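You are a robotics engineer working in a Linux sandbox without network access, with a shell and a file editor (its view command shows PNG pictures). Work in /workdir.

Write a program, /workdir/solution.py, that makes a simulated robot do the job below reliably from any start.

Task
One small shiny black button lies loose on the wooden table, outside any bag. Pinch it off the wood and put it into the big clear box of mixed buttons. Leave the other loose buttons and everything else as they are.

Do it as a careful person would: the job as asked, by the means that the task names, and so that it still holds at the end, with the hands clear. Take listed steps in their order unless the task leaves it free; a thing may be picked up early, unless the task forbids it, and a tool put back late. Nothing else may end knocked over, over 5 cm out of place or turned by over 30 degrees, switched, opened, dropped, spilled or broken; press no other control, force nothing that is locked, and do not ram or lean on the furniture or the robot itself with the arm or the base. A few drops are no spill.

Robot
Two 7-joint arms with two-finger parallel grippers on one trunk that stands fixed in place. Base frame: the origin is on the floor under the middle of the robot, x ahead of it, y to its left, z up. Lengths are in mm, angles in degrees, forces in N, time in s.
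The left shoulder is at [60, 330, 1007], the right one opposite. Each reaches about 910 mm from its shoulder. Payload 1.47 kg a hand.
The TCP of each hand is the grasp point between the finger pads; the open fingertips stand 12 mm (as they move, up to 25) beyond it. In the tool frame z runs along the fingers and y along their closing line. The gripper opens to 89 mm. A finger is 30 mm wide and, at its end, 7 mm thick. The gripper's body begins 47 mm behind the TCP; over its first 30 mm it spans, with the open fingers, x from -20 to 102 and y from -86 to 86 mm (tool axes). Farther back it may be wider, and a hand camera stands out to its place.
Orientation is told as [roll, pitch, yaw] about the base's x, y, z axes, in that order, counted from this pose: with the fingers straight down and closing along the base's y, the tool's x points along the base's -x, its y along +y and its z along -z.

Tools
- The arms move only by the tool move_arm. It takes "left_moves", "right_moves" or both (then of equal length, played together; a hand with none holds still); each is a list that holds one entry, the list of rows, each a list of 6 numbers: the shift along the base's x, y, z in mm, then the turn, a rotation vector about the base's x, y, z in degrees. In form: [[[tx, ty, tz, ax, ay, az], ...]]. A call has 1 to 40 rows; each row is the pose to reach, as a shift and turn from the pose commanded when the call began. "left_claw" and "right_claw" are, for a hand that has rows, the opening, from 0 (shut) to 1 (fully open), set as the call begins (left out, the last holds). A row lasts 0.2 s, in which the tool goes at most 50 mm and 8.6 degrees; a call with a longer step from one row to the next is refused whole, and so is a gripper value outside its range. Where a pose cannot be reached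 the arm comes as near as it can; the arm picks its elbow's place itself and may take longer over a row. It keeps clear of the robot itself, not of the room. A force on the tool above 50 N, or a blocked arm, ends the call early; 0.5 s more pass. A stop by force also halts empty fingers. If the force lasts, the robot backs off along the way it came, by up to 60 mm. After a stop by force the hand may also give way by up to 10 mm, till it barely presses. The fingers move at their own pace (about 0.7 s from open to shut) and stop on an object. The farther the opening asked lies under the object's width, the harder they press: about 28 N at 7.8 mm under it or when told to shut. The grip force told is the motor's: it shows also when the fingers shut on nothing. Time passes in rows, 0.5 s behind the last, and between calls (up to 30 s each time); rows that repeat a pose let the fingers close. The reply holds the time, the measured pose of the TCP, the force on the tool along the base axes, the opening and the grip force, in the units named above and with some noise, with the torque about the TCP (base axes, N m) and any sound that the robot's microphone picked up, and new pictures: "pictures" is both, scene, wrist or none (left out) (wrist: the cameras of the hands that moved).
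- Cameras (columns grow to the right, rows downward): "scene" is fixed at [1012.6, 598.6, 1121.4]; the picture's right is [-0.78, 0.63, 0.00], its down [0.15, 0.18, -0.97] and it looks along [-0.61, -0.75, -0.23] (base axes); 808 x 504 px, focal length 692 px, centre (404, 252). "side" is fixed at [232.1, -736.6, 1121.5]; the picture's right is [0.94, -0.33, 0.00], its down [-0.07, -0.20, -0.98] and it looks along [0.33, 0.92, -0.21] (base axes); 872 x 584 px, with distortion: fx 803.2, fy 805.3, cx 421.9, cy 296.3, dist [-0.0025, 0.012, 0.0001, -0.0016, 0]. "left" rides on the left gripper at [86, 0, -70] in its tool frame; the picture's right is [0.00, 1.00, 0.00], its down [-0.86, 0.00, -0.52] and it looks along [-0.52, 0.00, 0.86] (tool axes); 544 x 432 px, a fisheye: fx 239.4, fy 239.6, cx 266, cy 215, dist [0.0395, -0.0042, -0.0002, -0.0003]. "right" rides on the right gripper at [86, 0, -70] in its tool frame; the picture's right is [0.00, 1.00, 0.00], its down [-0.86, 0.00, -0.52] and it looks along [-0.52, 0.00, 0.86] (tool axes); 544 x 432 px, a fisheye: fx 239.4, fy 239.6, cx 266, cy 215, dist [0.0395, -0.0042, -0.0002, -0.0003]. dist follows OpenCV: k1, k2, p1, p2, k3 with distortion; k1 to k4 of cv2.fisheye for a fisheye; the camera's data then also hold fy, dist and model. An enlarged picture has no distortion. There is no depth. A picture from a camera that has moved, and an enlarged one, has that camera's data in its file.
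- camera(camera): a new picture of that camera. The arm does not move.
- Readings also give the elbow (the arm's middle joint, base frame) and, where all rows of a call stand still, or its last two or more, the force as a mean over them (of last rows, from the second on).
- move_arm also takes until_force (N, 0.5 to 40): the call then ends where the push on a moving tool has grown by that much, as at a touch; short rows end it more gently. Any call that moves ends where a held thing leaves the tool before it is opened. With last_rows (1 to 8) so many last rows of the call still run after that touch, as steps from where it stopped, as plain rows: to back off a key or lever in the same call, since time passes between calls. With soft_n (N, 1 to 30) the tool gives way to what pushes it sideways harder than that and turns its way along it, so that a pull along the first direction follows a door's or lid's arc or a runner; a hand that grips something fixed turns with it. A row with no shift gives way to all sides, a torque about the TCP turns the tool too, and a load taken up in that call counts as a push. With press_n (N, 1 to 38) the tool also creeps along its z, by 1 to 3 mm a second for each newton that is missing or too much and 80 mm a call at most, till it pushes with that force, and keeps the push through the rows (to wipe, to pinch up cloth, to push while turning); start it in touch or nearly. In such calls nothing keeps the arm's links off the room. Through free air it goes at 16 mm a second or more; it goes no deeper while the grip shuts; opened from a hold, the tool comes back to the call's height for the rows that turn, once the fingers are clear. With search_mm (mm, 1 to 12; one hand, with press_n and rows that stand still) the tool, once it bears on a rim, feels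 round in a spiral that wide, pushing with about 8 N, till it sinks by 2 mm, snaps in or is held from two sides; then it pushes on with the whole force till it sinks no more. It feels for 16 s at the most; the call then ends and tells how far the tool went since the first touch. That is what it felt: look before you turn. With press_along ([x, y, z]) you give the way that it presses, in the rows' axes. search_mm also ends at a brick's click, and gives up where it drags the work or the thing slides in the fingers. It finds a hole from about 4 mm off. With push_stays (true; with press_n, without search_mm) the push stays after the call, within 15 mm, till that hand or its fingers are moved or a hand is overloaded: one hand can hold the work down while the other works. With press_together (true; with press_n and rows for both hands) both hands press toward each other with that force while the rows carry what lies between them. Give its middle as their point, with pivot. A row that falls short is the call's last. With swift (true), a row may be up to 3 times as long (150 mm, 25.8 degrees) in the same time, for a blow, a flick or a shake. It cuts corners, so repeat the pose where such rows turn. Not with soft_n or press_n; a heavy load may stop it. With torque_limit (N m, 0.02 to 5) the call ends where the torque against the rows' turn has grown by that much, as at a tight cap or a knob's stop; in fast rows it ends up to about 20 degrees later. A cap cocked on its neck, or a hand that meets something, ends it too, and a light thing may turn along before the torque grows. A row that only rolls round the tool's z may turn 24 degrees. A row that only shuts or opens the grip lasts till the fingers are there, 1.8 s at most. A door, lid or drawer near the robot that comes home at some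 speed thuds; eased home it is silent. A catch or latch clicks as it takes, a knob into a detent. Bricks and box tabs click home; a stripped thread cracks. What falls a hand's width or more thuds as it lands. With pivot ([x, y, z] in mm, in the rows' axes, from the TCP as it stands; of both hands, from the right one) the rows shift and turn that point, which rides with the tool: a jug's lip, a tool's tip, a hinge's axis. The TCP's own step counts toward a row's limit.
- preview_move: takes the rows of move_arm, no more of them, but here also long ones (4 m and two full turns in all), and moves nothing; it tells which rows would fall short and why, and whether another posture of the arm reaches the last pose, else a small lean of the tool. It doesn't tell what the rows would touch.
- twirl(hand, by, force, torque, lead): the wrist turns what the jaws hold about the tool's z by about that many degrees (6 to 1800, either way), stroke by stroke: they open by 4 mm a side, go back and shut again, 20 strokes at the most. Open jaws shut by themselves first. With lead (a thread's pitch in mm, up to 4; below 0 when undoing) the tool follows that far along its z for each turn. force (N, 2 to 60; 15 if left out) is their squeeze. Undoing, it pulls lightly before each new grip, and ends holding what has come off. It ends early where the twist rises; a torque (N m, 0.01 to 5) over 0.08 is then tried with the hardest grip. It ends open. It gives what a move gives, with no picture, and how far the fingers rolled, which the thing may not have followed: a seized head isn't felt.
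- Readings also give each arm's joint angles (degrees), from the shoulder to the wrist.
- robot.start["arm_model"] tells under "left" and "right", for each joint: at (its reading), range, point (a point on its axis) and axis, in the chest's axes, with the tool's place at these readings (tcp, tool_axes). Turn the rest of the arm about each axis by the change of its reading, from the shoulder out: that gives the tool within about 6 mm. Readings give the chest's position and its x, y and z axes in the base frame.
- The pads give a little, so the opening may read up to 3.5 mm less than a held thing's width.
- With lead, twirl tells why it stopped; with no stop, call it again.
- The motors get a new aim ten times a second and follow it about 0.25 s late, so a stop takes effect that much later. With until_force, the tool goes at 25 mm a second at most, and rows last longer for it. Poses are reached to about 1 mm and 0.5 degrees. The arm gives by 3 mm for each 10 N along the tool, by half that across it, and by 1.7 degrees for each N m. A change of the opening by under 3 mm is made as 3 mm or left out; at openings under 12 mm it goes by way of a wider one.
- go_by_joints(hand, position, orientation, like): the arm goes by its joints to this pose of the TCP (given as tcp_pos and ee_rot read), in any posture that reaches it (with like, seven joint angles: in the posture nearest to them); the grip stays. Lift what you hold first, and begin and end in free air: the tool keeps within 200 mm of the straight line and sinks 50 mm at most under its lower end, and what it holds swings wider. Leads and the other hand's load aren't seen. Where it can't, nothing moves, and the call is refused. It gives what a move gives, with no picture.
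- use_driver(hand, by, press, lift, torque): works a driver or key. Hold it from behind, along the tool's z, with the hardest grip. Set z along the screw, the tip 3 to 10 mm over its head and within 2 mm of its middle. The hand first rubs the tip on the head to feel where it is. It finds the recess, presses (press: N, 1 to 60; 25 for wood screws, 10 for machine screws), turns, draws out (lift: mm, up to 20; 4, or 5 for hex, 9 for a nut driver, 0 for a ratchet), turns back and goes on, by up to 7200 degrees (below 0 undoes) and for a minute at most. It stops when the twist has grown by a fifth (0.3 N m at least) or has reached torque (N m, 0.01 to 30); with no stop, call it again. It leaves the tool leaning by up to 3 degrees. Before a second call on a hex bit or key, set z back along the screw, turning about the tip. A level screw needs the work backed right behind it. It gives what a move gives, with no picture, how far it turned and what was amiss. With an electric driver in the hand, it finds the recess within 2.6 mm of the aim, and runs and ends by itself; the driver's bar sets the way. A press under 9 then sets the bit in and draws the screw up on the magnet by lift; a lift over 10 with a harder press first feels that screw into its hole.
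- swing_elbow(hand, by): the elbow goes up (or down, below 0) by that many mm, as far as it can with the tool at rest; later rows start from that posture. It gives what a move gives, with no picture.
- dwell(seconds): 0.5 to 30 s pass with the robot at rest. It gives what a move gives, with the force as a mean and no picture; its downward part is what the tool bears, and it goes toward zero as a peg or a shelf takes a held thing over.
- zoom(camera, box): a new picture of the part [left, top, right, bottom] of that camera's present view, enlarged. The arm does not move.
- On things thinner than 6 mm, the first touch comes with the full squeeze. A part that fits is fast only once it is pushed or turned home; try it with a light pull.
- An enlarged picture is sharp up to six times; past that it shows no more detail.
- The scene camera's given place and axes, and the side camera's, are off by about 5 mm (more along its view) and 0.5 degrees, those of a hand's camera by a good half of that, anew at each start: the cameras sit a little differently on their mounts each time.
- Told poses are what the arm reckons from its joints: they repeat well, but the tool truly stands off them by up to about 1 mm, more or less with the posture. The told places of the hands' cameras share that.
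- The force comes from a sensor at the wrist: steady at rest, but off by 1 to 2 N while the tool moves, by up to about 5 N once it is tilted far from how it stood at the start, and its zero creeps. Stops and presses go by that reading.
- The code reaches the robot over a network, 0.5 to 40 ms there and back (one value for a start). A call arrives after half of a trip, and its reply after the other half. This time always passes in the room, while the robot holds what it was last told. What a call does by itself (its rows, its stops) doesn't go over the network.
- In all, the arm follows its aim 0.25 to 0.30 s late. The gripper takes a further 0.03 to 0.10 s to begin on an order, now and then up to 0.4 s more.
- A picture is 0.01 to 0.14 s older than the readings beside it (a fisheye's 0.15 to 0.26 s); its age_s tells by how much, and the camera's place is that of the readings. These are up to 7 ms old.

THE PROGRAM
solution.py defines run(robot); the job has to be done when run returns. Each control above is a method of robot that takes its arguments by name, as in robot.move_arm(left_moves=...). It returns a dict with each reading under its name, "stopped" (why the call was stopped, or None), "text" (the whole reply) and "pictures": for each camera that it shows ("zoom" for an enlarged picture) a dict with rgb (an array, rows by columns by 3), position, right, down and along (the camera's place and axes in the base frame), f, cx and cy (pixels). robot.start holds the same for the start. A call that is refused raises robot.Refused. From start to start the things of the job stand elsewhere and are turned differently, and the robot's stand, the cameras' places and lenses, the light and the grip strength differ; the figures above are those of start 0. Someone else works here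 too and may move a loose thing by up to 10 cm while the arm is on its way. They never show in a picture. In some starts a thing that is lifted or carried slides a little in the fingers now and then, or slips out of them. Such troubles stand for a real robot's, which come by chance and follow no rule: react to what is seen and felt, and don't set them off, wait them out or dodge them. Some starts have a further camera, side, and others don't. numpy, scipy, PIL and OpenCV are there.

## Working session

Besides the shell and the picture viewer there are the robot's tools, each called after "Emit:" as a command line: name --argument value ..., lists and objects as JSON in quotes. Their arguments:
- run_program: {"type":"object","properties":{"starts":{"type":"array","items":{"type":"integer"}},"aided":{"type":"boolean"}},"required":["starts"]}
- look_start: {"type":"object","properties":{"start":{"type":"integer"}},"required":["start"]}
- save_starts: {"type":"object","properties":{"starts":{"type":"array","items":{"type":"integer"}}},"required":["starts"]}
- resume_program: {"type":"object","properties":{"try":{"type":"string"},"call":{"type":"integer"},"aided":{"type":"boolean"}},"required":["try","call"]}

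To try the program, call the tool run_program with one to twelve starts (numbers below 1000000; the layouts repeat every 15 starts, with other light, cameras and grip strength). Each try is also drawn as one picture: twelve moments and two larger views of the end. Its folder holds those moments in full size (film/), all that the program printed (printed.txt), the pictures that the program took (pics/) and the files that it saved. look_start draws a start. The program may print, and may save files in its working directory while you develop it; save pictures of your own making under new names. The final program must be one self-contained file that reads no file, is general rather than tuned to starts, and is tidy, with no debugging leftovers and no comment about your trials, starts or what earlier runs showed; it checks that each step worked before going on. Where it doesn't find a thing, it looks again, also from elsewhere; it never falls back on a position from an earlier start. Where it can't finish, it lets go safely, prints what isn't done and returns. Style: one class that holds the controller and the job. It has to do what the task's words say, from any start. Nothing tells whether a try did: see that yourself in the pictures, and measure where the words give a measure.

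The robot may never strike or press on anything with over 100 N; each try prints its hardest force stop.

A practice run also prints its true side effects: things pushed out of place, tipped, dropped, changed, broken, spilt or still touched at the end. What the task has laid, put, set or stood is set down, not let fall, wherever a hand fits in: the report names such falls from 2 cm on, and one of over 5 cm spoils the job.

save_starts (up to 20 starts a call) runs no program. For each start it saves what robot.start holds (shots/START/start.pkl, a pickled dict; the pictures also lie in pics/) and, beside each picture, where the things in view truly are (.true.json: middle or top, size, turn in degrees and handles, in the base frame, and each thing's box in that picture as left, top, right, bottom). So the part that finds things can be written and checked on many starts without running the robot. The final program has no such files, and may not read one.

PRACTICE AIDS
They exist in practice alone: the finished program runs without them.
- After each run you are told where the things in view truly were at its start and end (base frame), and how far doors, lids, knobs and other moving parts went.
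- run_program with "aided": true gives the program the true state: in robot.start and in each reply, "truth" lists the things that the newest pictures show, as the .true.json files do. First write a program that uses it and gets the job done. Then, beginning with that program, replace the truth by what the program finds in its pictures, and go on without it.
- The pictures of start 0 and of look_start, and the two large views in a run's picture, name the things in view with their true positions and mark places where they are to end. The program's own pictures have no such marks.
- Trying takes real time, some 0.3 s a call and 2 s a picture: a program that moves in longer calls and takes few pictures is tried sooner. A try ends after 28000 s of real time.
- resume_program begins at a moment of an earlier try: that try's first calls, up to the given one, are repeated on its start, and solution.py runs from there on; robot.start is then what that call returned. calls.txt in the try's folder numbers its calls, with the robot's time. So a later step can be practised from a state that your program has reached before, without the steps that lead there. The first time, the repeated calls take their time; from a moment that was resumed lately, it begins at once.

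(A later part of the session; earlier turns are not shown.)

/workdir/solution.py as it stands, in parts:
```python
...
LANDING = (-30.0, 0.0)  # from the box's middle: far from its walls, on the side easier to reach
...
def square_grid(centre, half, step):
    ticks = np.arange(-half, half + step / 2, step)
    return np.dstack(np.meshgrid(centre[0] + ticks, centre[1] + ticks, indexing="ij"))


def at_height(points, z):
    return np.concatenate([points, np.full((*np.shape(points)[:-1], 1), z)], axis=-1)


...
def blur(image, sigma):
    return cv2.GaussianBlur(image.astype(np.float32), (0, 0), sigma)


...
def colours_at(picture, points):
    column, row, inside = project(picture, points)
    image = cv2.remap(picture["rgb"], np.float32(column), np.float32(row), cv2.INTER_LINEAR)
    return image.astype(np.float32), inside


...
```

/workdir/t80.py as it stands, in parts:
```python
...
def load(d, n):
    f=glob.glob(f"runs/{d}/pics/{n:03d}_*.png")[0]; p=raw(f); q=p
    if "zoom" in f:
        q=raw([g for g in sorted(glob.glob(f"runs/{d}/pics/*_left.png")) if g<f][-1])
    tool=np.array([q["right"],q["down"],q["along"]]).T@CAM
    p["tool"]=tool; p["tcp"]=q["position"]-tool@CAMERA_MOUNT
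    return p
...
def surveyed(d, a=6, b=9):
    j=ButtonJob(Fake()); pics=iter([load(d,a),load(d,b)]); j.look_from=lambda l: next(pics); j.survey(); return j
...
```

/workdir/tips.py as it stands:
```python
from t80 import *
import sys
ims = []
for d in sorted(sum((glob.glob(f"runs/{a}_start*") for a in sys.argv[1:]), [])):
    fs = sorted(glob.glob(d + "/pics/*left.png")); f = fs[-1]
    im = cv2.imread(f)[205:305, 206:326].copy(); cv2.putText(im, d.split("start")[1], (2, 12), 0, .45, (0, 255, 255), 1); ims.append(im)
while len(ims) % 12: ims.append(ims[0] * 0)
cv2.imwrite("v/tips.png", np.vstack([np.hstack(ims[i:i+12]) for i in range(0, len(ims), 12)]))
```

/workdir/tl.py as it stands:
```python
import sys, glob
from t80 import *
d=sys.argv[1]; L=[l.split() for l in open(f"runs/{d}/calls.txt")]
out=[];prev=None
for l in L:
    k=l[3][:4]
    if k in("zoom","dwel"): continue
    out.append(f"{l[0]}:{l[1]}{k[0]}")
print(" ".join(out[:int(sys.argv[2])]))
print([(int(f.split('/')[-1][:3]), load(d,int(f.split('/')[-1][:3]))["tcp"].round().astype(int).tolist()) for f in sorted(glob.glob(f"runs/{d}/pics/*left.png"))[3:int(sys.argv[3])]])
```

View /workdir/v/tips.png

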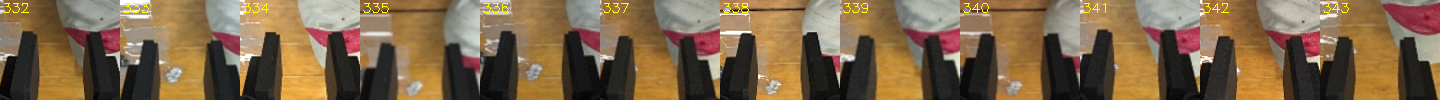

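Emit:
run_program --starts '[344,345,346,347,348,349,350,351,352,353,354,355]'

```text
start 344: the program ran to its end; ended at 77 s after 57 calls; force stops 0; side effects: none; picture: runs/129_start344/film.png
truly, at the start (base frame, mm): small button middle [421.0, 186.0, 741.0], turned -65.0 degrees; button box middle [722.0, -71.0, 779.0], turned -44.0 degrees; baseball cap middle [578.0, 316.0, 768.0]; zip bag middle [581.0, 124.0, 740.0]; large button middle [625.0, 71.0, 742.0], turned 12.0 degrees; large button middle [608.0, 43.0, 742.0], turned 52.0 degrees; large button middle [652.0, 87.0, 742.0], turned -28.0 degrees; small button middle [692.0, 108.0, 741.0], turned 79.0 degrees; zip bag middle [720.0, 133.0, 741.0]
truly, at the end (base frame, mm): small button middle [697.0, -76.0, 795.0], turned -59.0 degrees; button box middle [722.0, -71.0, 779.0], turned -44.0 degrees; zip bag middle [581.0, 124.0, 740.0]; baseball cap middle [578.0, 316.0, 768.0]; large button middle [625.0, 71.0, 742.0], turned 12.0 degrees; large button middle [608.0, 43.0, 742.0], turned 52.0 degrees; large button middle [652.0, 87.0, 742.0], turned -28.0 degrees; small button middle [692.0, 108.0, 741.0], turned 79.0 degrees; zip bag middle [720.0, 133.0, 741.0]; zip bag middle [752.0, 191.0, 740.0]; zip bag middle [752.0, 209.0, 741.0]; zip bag middle [776.0, 124.0, 743.0]; zip bag middle [784.0, 235.0, 742.0]; large button middle [778.0, 39.0, 742.0], turned 110.0 degrees; bag of large cream buttons middle [822.0, 83.0, 753.0], turned -45.0 degrees; bag of a few white buttons middle [803.0, 285.0, 743.0], turned -45.0 degrees
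The black button is set down in the box.

start 345: the program ran to its end; ended at 74 s after 52 calls; force stops 0; side effects: none; picture: runs/129_start345/film.png
truly, at the start (base frame, mm): small button middle [443.0, 163.0, 741.0], turned 13.0 degrees; button box middle [652.0, -71.0, 779.0], turned -44.0 degrees; baseball cap middle [507.0, 316.0, 768.0]; zip bag middle [511.0, 124.0, 740.0]; large button middle [554.0, 71.0, 742.0], turned 12.0 degrees; large button middle [538.0, 43.0, 742.0], turned 52.0 degrees; large button middle [581.0, 87.0, 742.0], turned -28.0 degrees; small button middle [621.0, 108.0, 741.0], turned 79.0 degrees; zip bag middle [649.0, 133.0, 741.0]; zip bag middle [681.0, 209.0, 741.0]; zip bag middle [681.0, 191.0, 740.0]; zip bag middle [705.0, 124.0, 743.0]; zip bag middle [713.0, 235.0, 742.0]; large button middle [708.0, 39.0, 742.0], turned 110.0 degrees; bag of a few white buttons middle [732.0, 285.0, 743.0], turned -45.0 degrees; bag of large cream buttons middle [751.0, 83.0, 753.0], turned -45.0 degrees
truly, at the end (base frame, mm): small button middle [618.0, -63.0, 792.0], turned 47.0 degrees; button box middle [652.0, -71.0, 779.0], turned -44.0 degrees; zip bag middle [511.0, 124.0, 740.0]; large button middle [581.0, 87.0, 742.0], turned -28.0 degrees; large button middle [554.0, 71.0, 742.0], turned 12.0 degrees; baseball cap middle [507.0, 316.0, 768.0]; small button middle [621.0, 108.0, 741.0], turned 79.0 degrees; large button middle [538.0, 43.0, 742.0], turned 52.0 degrees; zip bag middle [649.0, 133.0, 741.0]; zip bag middle [681.0, 191.0, 740.0]; zip bag middle [681.0, 209.0, 741.0]; zip bag middle [705.0, 124.0, 743.0]; zip bag middle [713.0, 235.0, 742.0]; large button middle [708.0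, 39.0, 742.0], turned 110.0 degrees; bag of large cream buttons middle [751.0, 83.0, 753.0], turned -45.0 degrees; bag of blue buttons middle [769.0, 117.0, 746.0], turned -45.0 degrees
The black button is set down in the box.

start 346: the program ran to its end; ended at 75 s after 52 calls; force stops 0; side effects: none; picture: runs/129_start346/film.png
truly, at the start (base frame, mm): small button middle [395.0, 206.0, 741.0], turned 1.0 degrees; button box middle [652.0, -70.0, 779.0], turned -44.0 degrees; baseball cap middle [507.0, 317.0, 768.0]; zip bag middle [511.0, 124.0, 740.0]; large button middle [554.0, 71.0, 742.0], turned 12.0 degrees; large button middle [581.0, 87.0, 742.0], turned -28.0 degrees; large button middle [538.0, 44.0, 742.0], turned 52.0 degrees; small button middle [621.0, 109.0, 741.0], turned 79.0 degrees; zip bag middle [649.0, 133.0, 741.0]; zip bag middle [681.0, 209.0, 741.0]; zip bag middle [681.0, 191.0, 740.0]; zip bag middle [713.0, 235.0, 742.0]; zip bag middle [705.0, 124.0, 743.0]
truly, at the end (base frame, mm): small button middle [618.0, -63.0, 792.0], turned 156.0 degrees; button box middle [652.0, -70.0, 779.0], turned -44.0 degrees; zip bag middle [511.0, 124.0, 740.0]; large button middle [581.0, 87.0, 742.0], turned -28.0 degrees; large button middle [554.0, 71.0, 742.0], turned 12.0 degrees; baseball cap middle [507.0, 317.0, 768.0]; small button middle [621.0, 109.0, 741.0], turned 79.0 degrees; large button middle [538.0, 44.0, 742.0], turned 52.0 degrees; zip bag middle [649.0, 133.0, 741.0]; zip bag middle [681.0, 191.0, 740.0]; zip bag middle [681.0, 209.0, 741.0]; zip bag middle [705.0, 124.0, 743.0]; zip bag middle [713.0, 235.0, 742.0]; large button middle [708.0, 40.0, 742.0], turned 110.0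 degrees; bag of large cream buttons middle [751.0, 84.0, 753.0], turned -45.0 degrees; bag of blue buttons middle [769.0, 117.0, 746.0], turned -45.0 degrees
The black button is set down in the box.

start 347: the program ran to its end; ended at 72 s after 52 calls; force stops 0; side effects: none; picture: runs/129_start347/film.png
truly, at the start (base frame, mm): small button middle [536.0, 95.0, 741.0], turned 137.0 degrees; button box middle [722.0, -70.0, 779.0], turned -44.0 degrees; baseball cap middle [577.0, 317.0, 768.0]; zip bag middle [581.0, 124.0, 740.0]; large button middle [625.0, 71.0, 742.0], turned 12.0 degrees; large button middle [608.0, 44.0, 742.0], turned 52.0 degrees; large button middle [652.0, 87.0, 742.0], turned -28.0 degrees; small button middle [692.0, 109.0, 741.0], turned 79.0 degrees; zip bag middle [720.0, 133.0, 741.0]; zip bag middle [752.0, 209.0, 741.0]; zip bag middle [752.0, 191.0, 740.0]
truly, at the end (base frame, mm): small button middle [685.0, -68.0, 793.0], turned -15.0 degrees; button box middle [722.0, -70.0, 779.0], turned -44.0 degrees; zip bag middle [581.0, 124.0, 740.0]; baseball cap middle [577.0, 317.0, 768.0]; large button middle [625.0, 71.0, 742.0], turned 12.0 degrees; large button middle [608.0, 44.0, 742.0], turned 52.0 degrees; large button middle [652.0, 87.0, 742.0], turned -28.0 degrees; small button middle [692.0, 109.0, 741.0], turned 79.0 degrees; zip bag middle [720.0, 133.0, 741.0]; zip bag middle [752.0, 191.0, 740.0]; zip bag middle [752.0, 209.0, 741.0]; zip bag middle [776.0, 124.0, 743.0]; zip bag middle [783.0, 235.0, 742.0]; large button middle [778.0, 40.0, 742.0], turned 110.0 degrees; bag of large cream buttons middle [822.0, 84.0, 753.0], turned -45.0 degrees; bag of a few white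 buttons middle [802.0, 285.0, 743.0], turned -45.0 degrees
The black button is set down in the box.

start 348: the program ran to its end; ended at 69 s after 51 calls; force stops 0; side effects: none; picture: runs/129_start348/film.png
truly, at the start (base frame, mm): small button middle [439.0, 176.0, 741.0], turned 110.0 degrees; button box middle [687.0, -35.0, 779.0], turned -44.0 degrees; baseball cap middle [542.0, 352.0, 768.0]; zip bag middle [546.0, 159.0, 740.0]; large button middle [573.0, 79.0, 742.0], turned 52.0 degrees; large button middle [590.0, 106.0, 742.0], turned 12.0 degrees; large button middle [616.0, 122.0, 742.0], turned -28.0 degrees; small button middle [656.0, 144.0, 741.0], turned 79.0 degrees; zip bag middle [685.0, 168.0, 741.0]; zip bag middle [717.0, 244.0, 741.0]; zip bag middle [716.0, 226.0, 740.0]; zip bag middle [748.0, 270.0, 742.0]; large button middle [743.0, 75.0, 742.0], turned 110.0 degrees; zip bag middle [741.0, 159.0, 743.0]; bag of a few white buttons middle [767.0, 320.0, 743.0], turned -45.0 degrees
truly, at the end (base frame, mm): small button middle [648.0, -31.0, 793.0], turned 131.0 degrees; button box middle [687.0, -35.0, 779.0], turned -44.0 degrees; zip bag middle [546.0, 159.0, 740.0]; large button middle [590.0, 106.0, 742.0], turned 12.0 degrees; large button middle [573.0, 79.0, 742.0], turned 52.0 degrees; large button middle [616.0, 122.0, 742.0], turned -28.0 degrees; small button middle [656.0, 144.0, 741.0], turned 79.0 degrees; baseball cap middle [542.0, 352.0, 768.0]; zip bag middle [685.0, 168.0, 741.0]; zip bag middle [716.0, 226.0, 740.0]; zip bag middle [717.0, 244.0, 741.0]; zip bag middle [741.0, 159.0, 743.0]; large button middle [743.0, 75.0, 742.0], turned 110.0 degrees; bag of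 large cream buttons middle [787.0, 119.0, 753.0], turned -45.0 degrees; zip bag middle [748.0, 270.0, 742.0]; bag of blue buttons middle [804.0, 152.0, 746.0], turned -45.0 degrees
The black button is set down in the box.

start 349: the program ran to its end; ended at 270 s after 211 calls; force stops 0; side effects: none; picture: runs/129_start349/film.png
truly, at the start (base frame, mm): small button middle [474.0, 209.0, 741.0], turned -42.0 degrees; button box middle [722.0, -70.0, 779.0], turned -44.0 degrees; baseball cap middle [577.0, 317.0, 768.0]; zip bag middle [581.0, 124.0, 740.0]; large button middle [608.0, 44.0, 742.0], turned 52.0 degrees; large button middle [625.0, 71.0, 742.0], turned 12.0 degrees; large button middle [652.0, 87.0, 742.0], turned -28.0 degrees; small button middle [692.0, 109.0, 741.0], turned 79.0 degrees
truly, at the end (base frame, mm): small button middle [687.0, -69.0, 794.0], turned 69.0 degrees; button box middle [722.0, -70.0, 779.0], turned -44.0 degrees; zip bag middle [560.0, 119.0, 742.0]; baseball cap middle [577.0, 317.0, 768.0]; large button middle [639.0, 72.0, 742.0], turned 10.0 degrees; large button middle [610.0, 42.0, 742.0], turned 53.0 degrees; large button middle [652.0, 88.0, 742.0], turned -27.0 degrees; small button middle [692.0, 109.0, 741.0], turned 79.0 degrees; zip bag middle [720.0, 133.0, 741.0]; zip bag middle [752.0, 191.0, 740.0]; zip bag middle [752.0, 209.0, 741.0]; zip bag middle [776.0, 124.0, 743.0]; zip bag middle [783.0, 235.0, 742.0]; large button middle [778.0, 40.0, 742.0], turned 110.0 degrees; bag of large cream buttons middle [822.0, 84.0, 753.0], turned -45.0 degrees; bag of a few white buttons middle [802.0, 285.0, 743.0], turned -45.0 degrees
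The black button is set down in the box.

start 350: the program ran to its end; ended at 84 s after 54 calls; force stops 0; side effects: none; picture: runs/129_start350/film.png
truly, at the start (base frame, mm): small button middle [415.0, 275.0, 741.0], turned 134.0 degrees; button box middle [722.0, 0.0, 779.0], turned -44.0 degrees; baseball cap middle [577.0, 387.0, 768.0]; zip bag middle [581.0, 195.0, 740.0]; large button middle [625.0, 142.0, 742.0], turned 12.0 degrees; large button middle [608.0, 114.0, 742.0], turned 52.0 degrees; large button middle [652.0, 158.0, 742.0], turned -28.0 degrees; small button middle [692.0, 179.0, 741.0], turned 79.0 degrees; zip bag middle [720.0, 204.0, 741.0]; zip bag middle [752.0, 280.0, 741.0]; zip bag middle [752.0, 262.0, 740.0]
truly, at the end (base frame, mm): small button middle [688.0, -1.0, 794.0], turned -61.0 degrees; button box middle [722.0, 0.0, 779.0], turned -44.0 degrees; zip bag middle [581.0, 195.0, 740.0]; large button middle [608.0, 114.0, 742.0], turned 52.0 degrees; large button middle [625.0, 142.0, 742.0], turned 12.0 degrees; large button middle [652.0, 158.0, 742.0], turned -28.0 degrees; small button middle [692.0, 179.0, 741.0], turned 79.0 degrees; baseball cap middle [577.0, 387.0, 768.0]; zip bag middle [720.0, 204.0, 741.0]; zip bag middle [776.0, 195.0, 743.0]; zip bag middle [752.0, 262.0, 740.0]; large button middle [778.0, 110.0, 742.0], turned 110.0 degrees; zip bag middle [752.0, 280.0, 741.0]; bag of large cream buttons middle [822.0, 154.0, 753.0], turned -45.0 degrees; zip bag middle [783.0, 306.0, 742.0]; bag of blue buttons middle [839.0, 188.0, 746.0], turned -45.0 degrees
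The black button is set down in the box.

start 351: the program ran to its end; ended at 91 s after 63 calls; force stops 0; side effects: none; picture: runs/129_start351/film.png
truly, at the start (base frame, mm): small button middle [641.0, 250.0, 741.0], turned 159.0 degrees; button box middle [687.0, -35.0, 779.0], turned -44.0 degrees; baseball cap middle [542.0, 352.0, 768.0]; zip bag middle [546.0, 159.0, 740.0]; large button middle [616.0, 122.0, 742.0], turned -28.0 degrees; zip bag middle [717.0, 244.0, 741.0]; large button middle [590.0, 106.0, 742.0], turned 12.0 degrees; small button middle [656.0, 144.0, 741.0], turned 79.0 degrees; zip bag middle [716.0, 226.0, 740.0]; zip bag middle [685.0, 168.0, 741.0]; large button middle [573.0, 79.0, 742.0], turned 52.0 degrees; zip bag middle [748.0, 270.0, 742.0]; bag of a few white buttons middle [767.0, 320.0, 743.0], turned -45.0 degrees; zip bag middle [741.0, 159.0, 743.0]; bag of cord locks middle [802.0, 238.0, 746.0], turned -45.0 degrees; bag of small white buttons middle [813.0, 195.0, 753.0], turned -45.0 degrees
truly, at the end (base frame, mm): small button middle [656.0, -40.0, 794.0], turned 167.0 degrees; button box middle [687.0, -35.0, 779.0], turned -44.0 degrees; zip bag middle [546.0, 159.0, 740.0]; large button middle [590.0, 106.0, 742.0], turned 12.0 degrees; large button middle [573.0, 79.0, 742.0], turned 52.0 degrees; large button middle [616.0, 122.0, 742.0], turned -28.0 degrees; small button middle [656.0, 144.0, 741.0], turned 79.0 degrees; baseball cap middle [542.0, 352.0, 768.0]; zip bag middle [685.0, 168.0, 741.0]; zip bag middle [716.0, 226.0, 740.0]; zip bag middle [717.0, 244.0, 741.0]; zip bag middle [741.0, 159.0, 743.0]; large button middle [743.0, 75.0, 742.0], turned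 110.0 degrees; bag of large cream buttons middle [787.0, 119.0, 753.0], turned -45.0 degrees; zip bag middle [748.0, 270.0, 742.0]; bag of blue buttons middle [804.0, 152.0, 746.0], turned -45.0 degrees
The black button is set down in the box.

start 352: the program ran to its end; ended at 76 s after 57 calls; force stops 0; side effects: none; picture: runs/129_start352/film.png
truly, at the start (base frame, mm): small button middle [407.0, 207.0, 741.0], turned -171.0 degrees; button box middle [722.0, -70.0, 779.0], turned -44.0 degrees; baseball cap middle [577.0, 317.0, 768.0]; zip bag middle [581.0, 124.0, 740.0]; large button middle [625.0, 71.0, 742.0], turned 12.0 degrees; large button middle [608.0, 44.0, 742.0], turned 52.0 degrees; large button middle [652.0, 87.0, 742.0], turned -28.0 degrees
truly, at the end (base frame, mm): small button middle [689.0, -63.0, 792.0], turned -122.0 degrees; button box middle [722.0, -70.0, 779.0], turned -44.0 degrees; zip bag middle [581.0, 124.0, 740.0]; baseball cap middle [577.0, 317.0, 768.0]; large button middle [625.0, 71.0, 742.0], turned 12.0 degrees; large button middle [608.0, 44.0, 742.0], turned 52.0 degrees; large button middle [652.0, 87.0, 742.0], turned -28.0 degrees; small button middle [692.0, 109.0, 741.0], turned 79.0 degrees; zip bag middle [720.0, 133.0, 741.0]; zip bag middle [752.0, 191.0, 740.0]; zip bag middle [752.0, 209.0, 741.0]; zip bag middle [776.0, 124.0, 743.0]; zip bag middle [783.0, 235.0, 742.0]; large button middle [778.0, 40.0, 742.0], turned 110.0 degrees; bag of large cream buttons middle [822.0, 84.0, 753.0], turned -45.0 degrees; bag of a few white buttons middle [802.0, 285.0, 743.0], turned -45.0 degrees
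The black button is set down in the box.

start 353: the program ran to its end; ended at 80 s after 51 calls; force stops 0; side effects: button black does not stay where it was left; picture: runs/129_start353/film.png
truly, at the start (base frame, mm): small button middle [450.0, 275.0, 741.0], turned -94.0 degrees; button box middle [722.0, 0.0, 779.0], turned -44.0 degrees; baseball cap middle [577.0, 387.0, 768.0]; zip bag middle [581.0, 195.0, 740.0]; large button middle [625.0, 142.0, 742.0], turned 12.0 degrees; large button middle [652.0, 158.0, 742.0], turned -28.0 degrees; large button middle [608.0, 114.0, 742.0], turned 52.0 degrees; small button middle [692.0, 179.0, 741.0], turned 79.0 degrees; zip bag middle [752.0, 280.0, 741.0]; zip bag middle [720.0, 204.0, 741.0]; zip bag middle [752.0, 262.0, 740.0]; zip bag middle [783.0, 306.0, 742.0]
truly, at the end (base frame, mm): small button middle [685.0, 8.0, 793.0], turned -177.0 degrees; button box middle [722.0, 0.0, 779.0], turned -44.0 degrees; zip bag middle [581.0, 195.0, 740.0]; large button middle [608.0, 114.0, 742.0], turned 52.0 degrees; large button middle [625.0, 142.0, 742.0], turned 12.0 degrees; large button middle [652.0, 158.0, 742.0], turned -28.0 degrees; small button middle [692.0, 179.0, 741.0], turned 79.0 degrees; baseball cap middle [577.0, 387.0, 768.0]; zip bag middle [720.0, 204.0, 741.0]; zip bag middle [776.0, 195.0, 743.0]; zip bag middle [752.0, 262.0, 740.0]; large button middle [778.0, 110.0, 742.0], turned 110.0 degrees; zip bag middle [752.0, 280.0, 741.0]; bag of large cream buttons middle [822.0, 154.0, 753.0], turned -45.0 degrees; zip bag middle [783.0, 306.0, 742.0]; bag of blue buttons middle [839.0, 188.0, 746.0], turned -45.0 degrees
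The black button is set down in the box.

start 354: the program ran to its end; ended at 79 s after 57 calls; force stops 0; side effects: none; picture: runs/129_start354/film.png
truly, at the start (base frame, mm): small button middle [421.0, 159.0, 741.0], turned 60.0 degrees; button box middle [722.0, -70.0, 779.0], turned -44.0 degrees; baseball cap middle [577.0, 317.0, 768.0]; zip bag middle [581.0, 124.0, 740.0]; large button middle [625.0, 71.0, 742.0], turned 12.0 degrees; large button middle [608.0, 44.0, 742.0], turned 52.0 degrees; large button middle [652.0, 87.0, 742.0], turned -28.0 degrees; small button middle [692.0, 109.0, 741.0], turned 79.0 degrees; zip bag middle [720.0, 133.0, 741.0]
truly, at the end (base frame, mm): small button middle [685.0, -83.0, 778.0], turned 62.0 degrees; button box middle [722.0, -70.0, 779.0], turned -44.0 degrees; zip bag middle [581.0, 124.0, 740.0]; baseball cap middle [577.0, 317.0, 768.0]; large button middle [625.0, 71.0, 742.0], turned 12.0 degrees; large button middle [608.0, 44.0, 742.0], turned 52.0 degrees; large button middle [652.0, 87.0, 742.0], turned -28.0 degrees; small button middle [692.0, 109.0, 741.0], turned 79.0 degrees; zip bag middle [720.0, 133.0, 741.0]; zip bag middle [752.0, 191.0, 740.0]; zip bag middle [752.0, 209.0, 741.0]; zip bag middle [776.0, 124.0, 743.0]; zip bag middle [783.0, 235.0, 742.0]; large button middle [778.0, 40.0, 742.0], turned 110.0 degrees; bag of large cream buttons middle [822.0, 84.0, 753.0], turned -45.0 degrees; bag of a few white buttons middle [802.0, 285.0, 743.0], turned -45.0 degrees
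The black button is set down in the box.

start 355: the program ran to its end; ended at 98 s after 65 calls; force stops 0; side effects: none; picture: runs/129_start355/film.png
truly, at the start (base frame, mm): small button middle [428.0, 274.0, 741.0], turned 79.0 degrees; button box middle [722.0, 0.0, 779.0], turned -44.0 degrees; baseball cap middle [577.0, 387.0, 768.0]; large button middle [608.0, 114.0, 742.0], turned 52.0 degrees; zip bag middle [581.0, 195.0, 740.0]; large button middle [625.0, 142.0, 742.0], turned 12.0 degrees
truly, at the end (base frame, mm): small button middle [682.0, -5.0, 791.0], turned -123.0 degrees; button box middle [722.0, 0.0, 779.0], turned -44.0 degrees; zip bag middle [581.0, 195.0, 740.0]; large button middle [608.0, 114.0, 742.0], turned 52.0 degrees; large button middle [625.0, 142.0, 742.0], turned 12.0 degrees; large button middle [652.0, 158.0, 742.0], turned -28.0 degrees; small button middle [692.0, 179.0, 741.0], turned 79.0 degrees; baseball cap middle [577.0, 387.0, 768.0]; zip bag middle [720.0, 204.0, 741.0]; zip bag middle [776.0, 195.0, 743.0]; large button middle [778.0, 110.0, 742.0], turned 110.0 degrees; zip bag middle [752.0, 262.0, 740.0]; zip bag middle [752.0, 280.0, 741.0]; bag of large cream buttons middle [822.0, 154.0, 753.0], turned -45.0 degrees; zip bag middle [783.0, 306.0, 742.0]; bag of blue buttons middle [839.0, 188.0, 746.0], turned -45.0 degrees
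The black button is set down in the box.
```

```bash
cd /workdir && python3 tips.py 129; python3 tl.py 129_start353 100 20; python3 tl.py 129_start349 200 40; python3 tl.py 129_start355 100 20; python3 tl.py 129_start351 100 20
```

```text
1:3.2m 2:9.2g 3:11.2m 5:12.2c 6:14.2m 8:15.3c 10:22.2c 13:24.1m 15:25.2c 17:26.5m 18:32.7m 20:33.8c 22:34.7m 23:36.2m 25:37.3c 26:43.6m 28:44.7c 29:47.0m 30:48.4m 31:49.3m 33:62.9m 34:63.8m 35:65.0m 36:66.0m 37:68.7m 39:69.8c 40:71.4m 42:72.4c 45:79.0c
[(13, [531, 149, 1040]), (18, [511, 335, 870]), (24, [450, 276, 766]), (47, [531, 149, 1041]), (50, [529, 150, 1042]), (54, [529, 150, 1042])]
1:3.0m 2:4.8g 3:6.1m 5:7.1c 6:8.2m 8:9.3c 10:16.5c 12:18.3m 14:19.4c 16:20.7m 17:27.0m 19:28.0c 21:29.0m 22:30.7m 24:31.7c 26:32.5m 27:34.0m 29:35.1c 30:39.5m 31:40.6m 32:41.5m 34:42.5c 38:44.5m 40:45.6c 42:48.3m 43:54.4m 45:55.5c 47:56.3m 48:57.8m 49:58.7m 50:60.4m 52:61.4c 56:62.7m 58:63.7c 60:68.3m 61:72.6m 62:78.7m 64:79.8c 66:80.6m 67:82.1m 68:83.0m 69:84.8m 71:85.8c 73:87.2m 74:91.3g 75:92.6m 76:96.5m 78:97.5c 80:101.9m 81:103.0m 82:103.7m 83:105.2m 84:106.7m 85:108.0m 86:108.8m 87:110.3m 88:111.6m 89:114.1g 91:115.1c 93:117.5m 95:118.5c 97:122.5m 98:126.4m 99:132.4m 101:133.4c 103:134.9m 104:136.5m 106:137.5c 108:138.5m 110:139.5c 112:140.8m 113:146.7m 115:147.8c 117:148.8m 118:150.5m 120:151.5c 122:152.3m 123:154.7m 124:155.6m 125:157.4m 127:158.5c 129:159.4m 131:160.5c 133:162.4m 134:168.4m 136:169.5c 138:170.6m 139:172.3m 141:173.3c 143:174.1m 144:175.7m 145:176.6m 146:179.1m 148:180.1c 150:181.6m 151:185.9g 152:188.0m 153:192.2m 155:193.3c 157:197.7m 158:198.9m 159:199.7m 160:201.4m 161:202.7m 162:204.7m 163:206.3m 164:207.4m 165:209.9m 166:211.4m 167:213.9g 169:214.9c 171:216.4m 173:217.4c 175:218.6m 176:224.7m 178:225.7c 180:226.5m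 181:228.6m 183:229.6c 184:234.2m 186:235.2c 187:237.7m 188:238.9m 189:239.8m 191:253.3m 192:254.2m 193:255.1m 194:256.0m 195:258.9m 197:259.9c 198:261.4m 200:262.4c 203:269.0c
[(12, [531, 150, 1040]), (16, [533, 268, 873]), (22, [467, 204, 766]), (27, [470, 204, 766]), (39, [619, 20, 869]), (46, [652, 115, 869]), (52, [580, 55, 766]), (60, [579, 55, 867]), (66, [679, 72, 868]), (74, [595, 66, 767]), (82, [595, 66, 867]), (91, [539, 143, 804]), (107, [531, 149, 1041]), (111, [663, 132, 870]), (119, [604, 68, 769]), (124, [604, 68, 868]), (129, [645, -3, 869]), (135, [609, 72, 769]), (140, [605, 70, 769]), (148, [605, 70, 867]), (152, [651, 0, 868]), (158, [609, 73, 769]), (163, [605, 72, 769]), (171, [604, 72, 866]), (179, [542, 148, 804]), (195, [530, 150, 1040]), (199, [544, 177, 869]), (205, [484, 116, 766]), (226, [531, 149, 1040]), (229, [530, 151, 1042]), (233, [530, 151, 1042])]
1:2.8m 2:5.2g 3:7.2m 5:8.2c 6:10.1m 8:11.2c 10:18.3c 13:20.2m 15:21.3c 17:22.5m 18:28.8m 20:29.8c 22:30.9m 23:32.6m 25:33.6c 27:34.5m 28:36.0m 30:37.0c 31:43.5m 33:44.5c 34:46.9m 35:48.2m 36:49.2m 38:62.8m 39:63.8m 40:64.7m 41:65.5m 42:68.3m 44:69.3c 45:70.1m 47:71.1c 50:77.6c 53:84.1c 56:90.7c 59:97.2c
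[(13, [531, 149, 1040]), (18, [486, 329, 873]), (24, [425, 268, 766]), (29, [427, 275, 766]), (53, [531, 148, 1040]), (56, [530, 149, 1040]), (60, [530, 149, 1040]), (64, [530, 149, 1040]), (68, [530, 149, 1040]), (72, [530, 149, 1040])]
1:3.7m 2:5.9g 3:7.3m 5:8.4c 6:9.6m 8:10.7c 10:17.5c 17:20.1m 19:21.1c 23:24.0m 25:25.1c 27:30.2m 28:34.1m 29:40.2m 31:41.3c 33:42.1m 34:43.9m 36:45.0c 37:50.7m 39:51.8c 40:54.2m 41:55.5m 42:56.5m 44:70.0m 45:71.0m 46:72.2m 47:73.1m 48:77.1m 49:81.1m 51:82.1c 52:82.9m 54:84.0c 57:90.6c
[(12, [530, 150, 1041]), (21, [649, 130, 1042]), (28, [703, 309, 867]), (36, [639, 252, 766]), (61, [529, 149, 1041]), (64, [530, 150, 1040]), (68, [530, 150, 1040])]
```

View /workdir/v/tips.png

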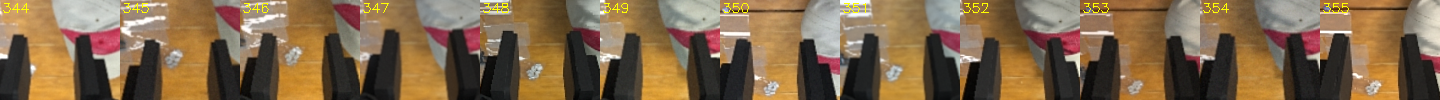

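View /workdir/runs/129_start349/film.png

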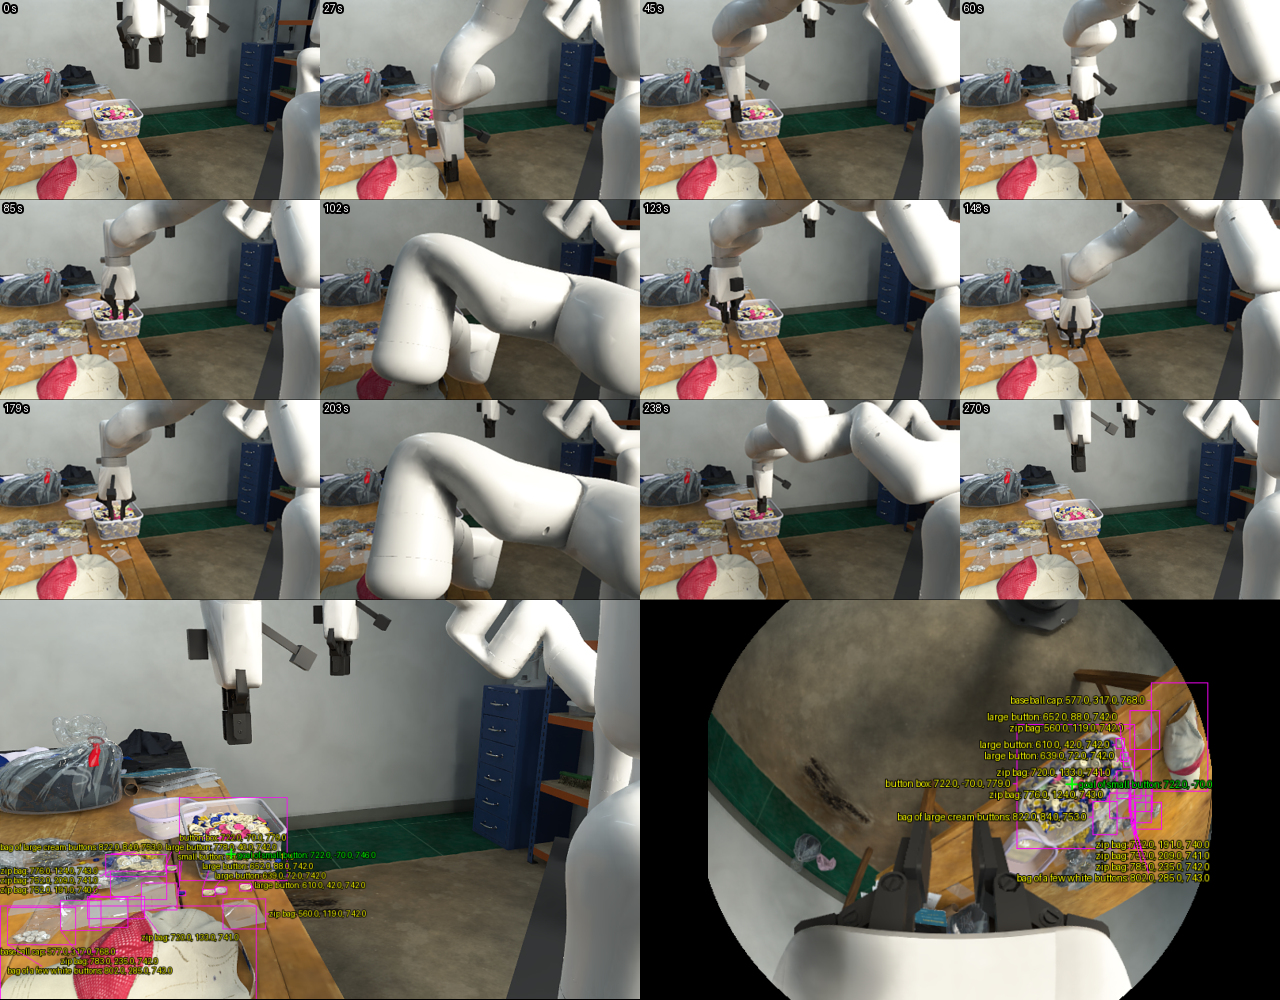

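```bash
cd /workdir && python3 - <<'E'
from t80 import *
for run in ("123","124","128","129"):
  out=[]
  for dd in sorted(glob.glob(f"runs/{run}_start*")):
    d=dd[5:]
    fs=[int(f.split('/')[-1][:3]) for f in sorted(glob.glob(dd+"/pics/*left.png"))]
    r=[int(f.split('/')[-1][:3]) for f in sorted(glob.glob(dd+"/pics/*right.png"))][-1]
    fs=[n for n in fs if n>r][1:]
    try: j=surveyed(d,*[int(f.split('/')[-1][:3]) for f in sorted(glob.glob(dd+"/pics/*left.png"))][1:3])
    except Exception as e: continue
    P=[load(d,n) for n in fs[:7]]; v=[]
    pts=at_height(square_grid(j.box[0]+LANDING,50.,1.),j.seen_z+j.heap_top)
    for p,q in zip(P,P[1:]):
        if np.linalg.norm(p["tcp"]-q["tcp"])>1: break
        a,b=(blur(colours_at(x,pts)[0],1.5) for x in (p,q)); v.append(round(float(np.abs(a/a.mean(axis=(0,1))-b/b.mean(axis=(0,1))).max()),2))
    out.append(f"{d[9:]}:top{j.heap_top:.0f}{v}")
  print(" ".join(out))
E
cat > exp44.py <<'E'
import numpy as np
def run(robot):
    out = []
    for i in range(30):
        r = robot.camera(camera="left")
        b = [np.round(t["centre"]).astype(int).tolist() + [t.get("tilt")] for t in r["truth"] if t["name"] == "small button" and t["centre"][2] > 745]
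        if not out or out[-1][1] != b: out.append((2 * i, b))
        robot.dwell(seconds=1.5)
    print(out)
E
cp exp44.py solution.py
```

```text
308:top68[0.25] 309:top70[0.23] 310:top69[0.14] 311:top70[0.07] 312:top69[0.12] 313:top69[0.43, 0.18] 314:top70[0.09] 315:top71[0.21] 316:top67[0.64, 0.09] 317:top68[0.19] 318:top69[0.09] 319:top69[0.08]
320:top70[0.23] 321:top71[0.08] 322:top68[0.12] 323:top72[0.76, 1.12, 0.66, 0.23, 0.1] 324:top69[0.16] 325:top68[0.11] 326:top69[0.1, 0.05] 327:top69[0.1] 328:top68[0.15] 329:top70[0.09] 330:top68[0.13] 331:top70[0.05]
332:top68[0.13] 333:top70[0.1] 334:top68[0.09] 335:top70[0.06] 336:top70[0.08] 337:top69[0.06] 338:top68[0.82, 0.24] 339:top71[0.11] 340:top71[0.11] 341:top68[0.09] 342:top67[0.13] 343:top68[0.09]
344:top70[0.08] 345:top69[0.08] 346:top69[0.07] 347:top70[0.11] 348:top69[0.12] 349:top68[0.18] 350:top70[0.38, 0.18] 351:top70[0.08] 352:top70[0.13] 353:top68[0.17] 354:top70[0.21] 355:top72[0.39, 0.62, 0.96, 0.14]
```

Emit:
resume_program --try "129_start353" --call 42 --aided true

```text
start 353: the program ran to its end; ended at 135 s after 60 calls; force stops 0; side effects: none; picture: runs/130_start353/film.png
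truly, at the start (base frame, mm): small button middle [450.0, 275.0, 741.0], turned -94.0 degrees; button box middle [722.0, 0.0, 779.0], turned -44.0 degrees; baseball cap middle [577.0, 387.0, 768.0]; zip bag middle [581.0, 195.0, 740.0]; large button middle [625.0, 142.0, 742.0], turned 12.0 degrees; large button middle [652.0, 158.0, 742.0], turned -28.0 degrees; large button middle [608.0, 114.0, 742.0], turned 52.0 degrees; small button middle [692.0, 179.0, 741.0], turned 79.0 degrees; zip bag middle [752.0, 280.0, 741.0]; zip bag middle [720.0, 204.0, 741.0]; zip bag middle [752.0, 262.0, 740.0]; zip bag middle [783.0, 306.0, 742.0]
truly, at the end (base frame, mm): small button middle [685.0, 5.0, 792.0], turned -34.0 degrees; button box middle [722.0, 0.0, 779.0], turned -44.0 degrees; zip bag middle [581.0, 195.0, 740.0]; large button middle [608.0, 114.0, 742.0], turned 52.0 degrees; large button middle [625.0, 142.0, 742.0], turned 12.0 degrees; large button middle [652.0, 158.0, 742.0], turned -28.0 degrees; small button middle [692.0, 179.0, 741.0], turned 79.0 degrees; baseball cap middle [577.0, 387.0, 768.0]; zip bag middle [720.0, 204.0, 741.0]; zip bag middle [776.0, 195.0, 743.0]; zip bag middle [752.0, 262.0, 740.0]; large button middle [778.0, 110.0, 742.0], turned 110.0 degrees; zip bag middle [752.0, 280.0, 741.0]; bag of large cream buttons middle [822.0, 154.0, 753.0], turned -45.0 degrees; zip bag middle [783.0, 306.0, 742.0]; bag of blue buttons middle [839.0, 188.0, 746.0], turned -45.0 degrees
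[(0, [[685, 9, 793, 100]]), (2, [[685, 9, 793, 101]]), (4, [[685, 8, 793, 91]]), (6, [[685, 8, 793, 90]]), (10, [[685, 8, 793, 91]]), (14, [[685, 8, 793, 90]]), (16, [[685, 8, 793, 88]]), (18, [[685, 7, 793, 86]]), (20, [[685, 7, 793, 79]]), (22, [[685, 6, 792, 69]]), (24, [[685, 5, 792, 60]]), (26, [[685, 5, 792, 54]]), (28, [[685, 5, 792, 49]]), (30, [[685, 5, 792, 48]]), (34, [[685, 5, 792, 47]]), (36, [[685, 5, 792, 46]]), (40, [[685, 5, 792, 47]]), (42, [[685, 5, 792, 46]]), (46, [[685, 5, 792, 42]]), (48, [[684, 5, 792, 43]]), (50, [[685, 5, 792, 46]]), (52, [[685, 5, 792, 47]]), (54, [[685, 5, 792, 46]])]
```

```bash
cd /workdir && cp job_v20.py solution.py && cmp solution.py runs/129_start355/solution.py && cmp solution.py runs/128_start332/solution.py && echo identical; python3 -c "import solution; print(solution.run)"; grep -nE "truth|open\(|pickle|imwrite|imread|np\.save|np\.load|^class |^import|^from|print\(" solution.py; awk 'length>100' solution.py | wc -l
```

```text
identical
<function run at 0x7faf933fbd80>
6:import cv2
7:import numpy as np
8:from scipy import ndimage
9:from scipy.spatial.transform import Rotation
330:class ButtonJob:
881:                print("The black button is set down in the box.")
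883:                print("Not set down: the black button slipped out over the box. It is nowhere "
886:            print(f"Not done: the black button is not known to be in the box, since {reason}.")
889:            print("Not put back: a button from the box clings to the fingers.")
0
```

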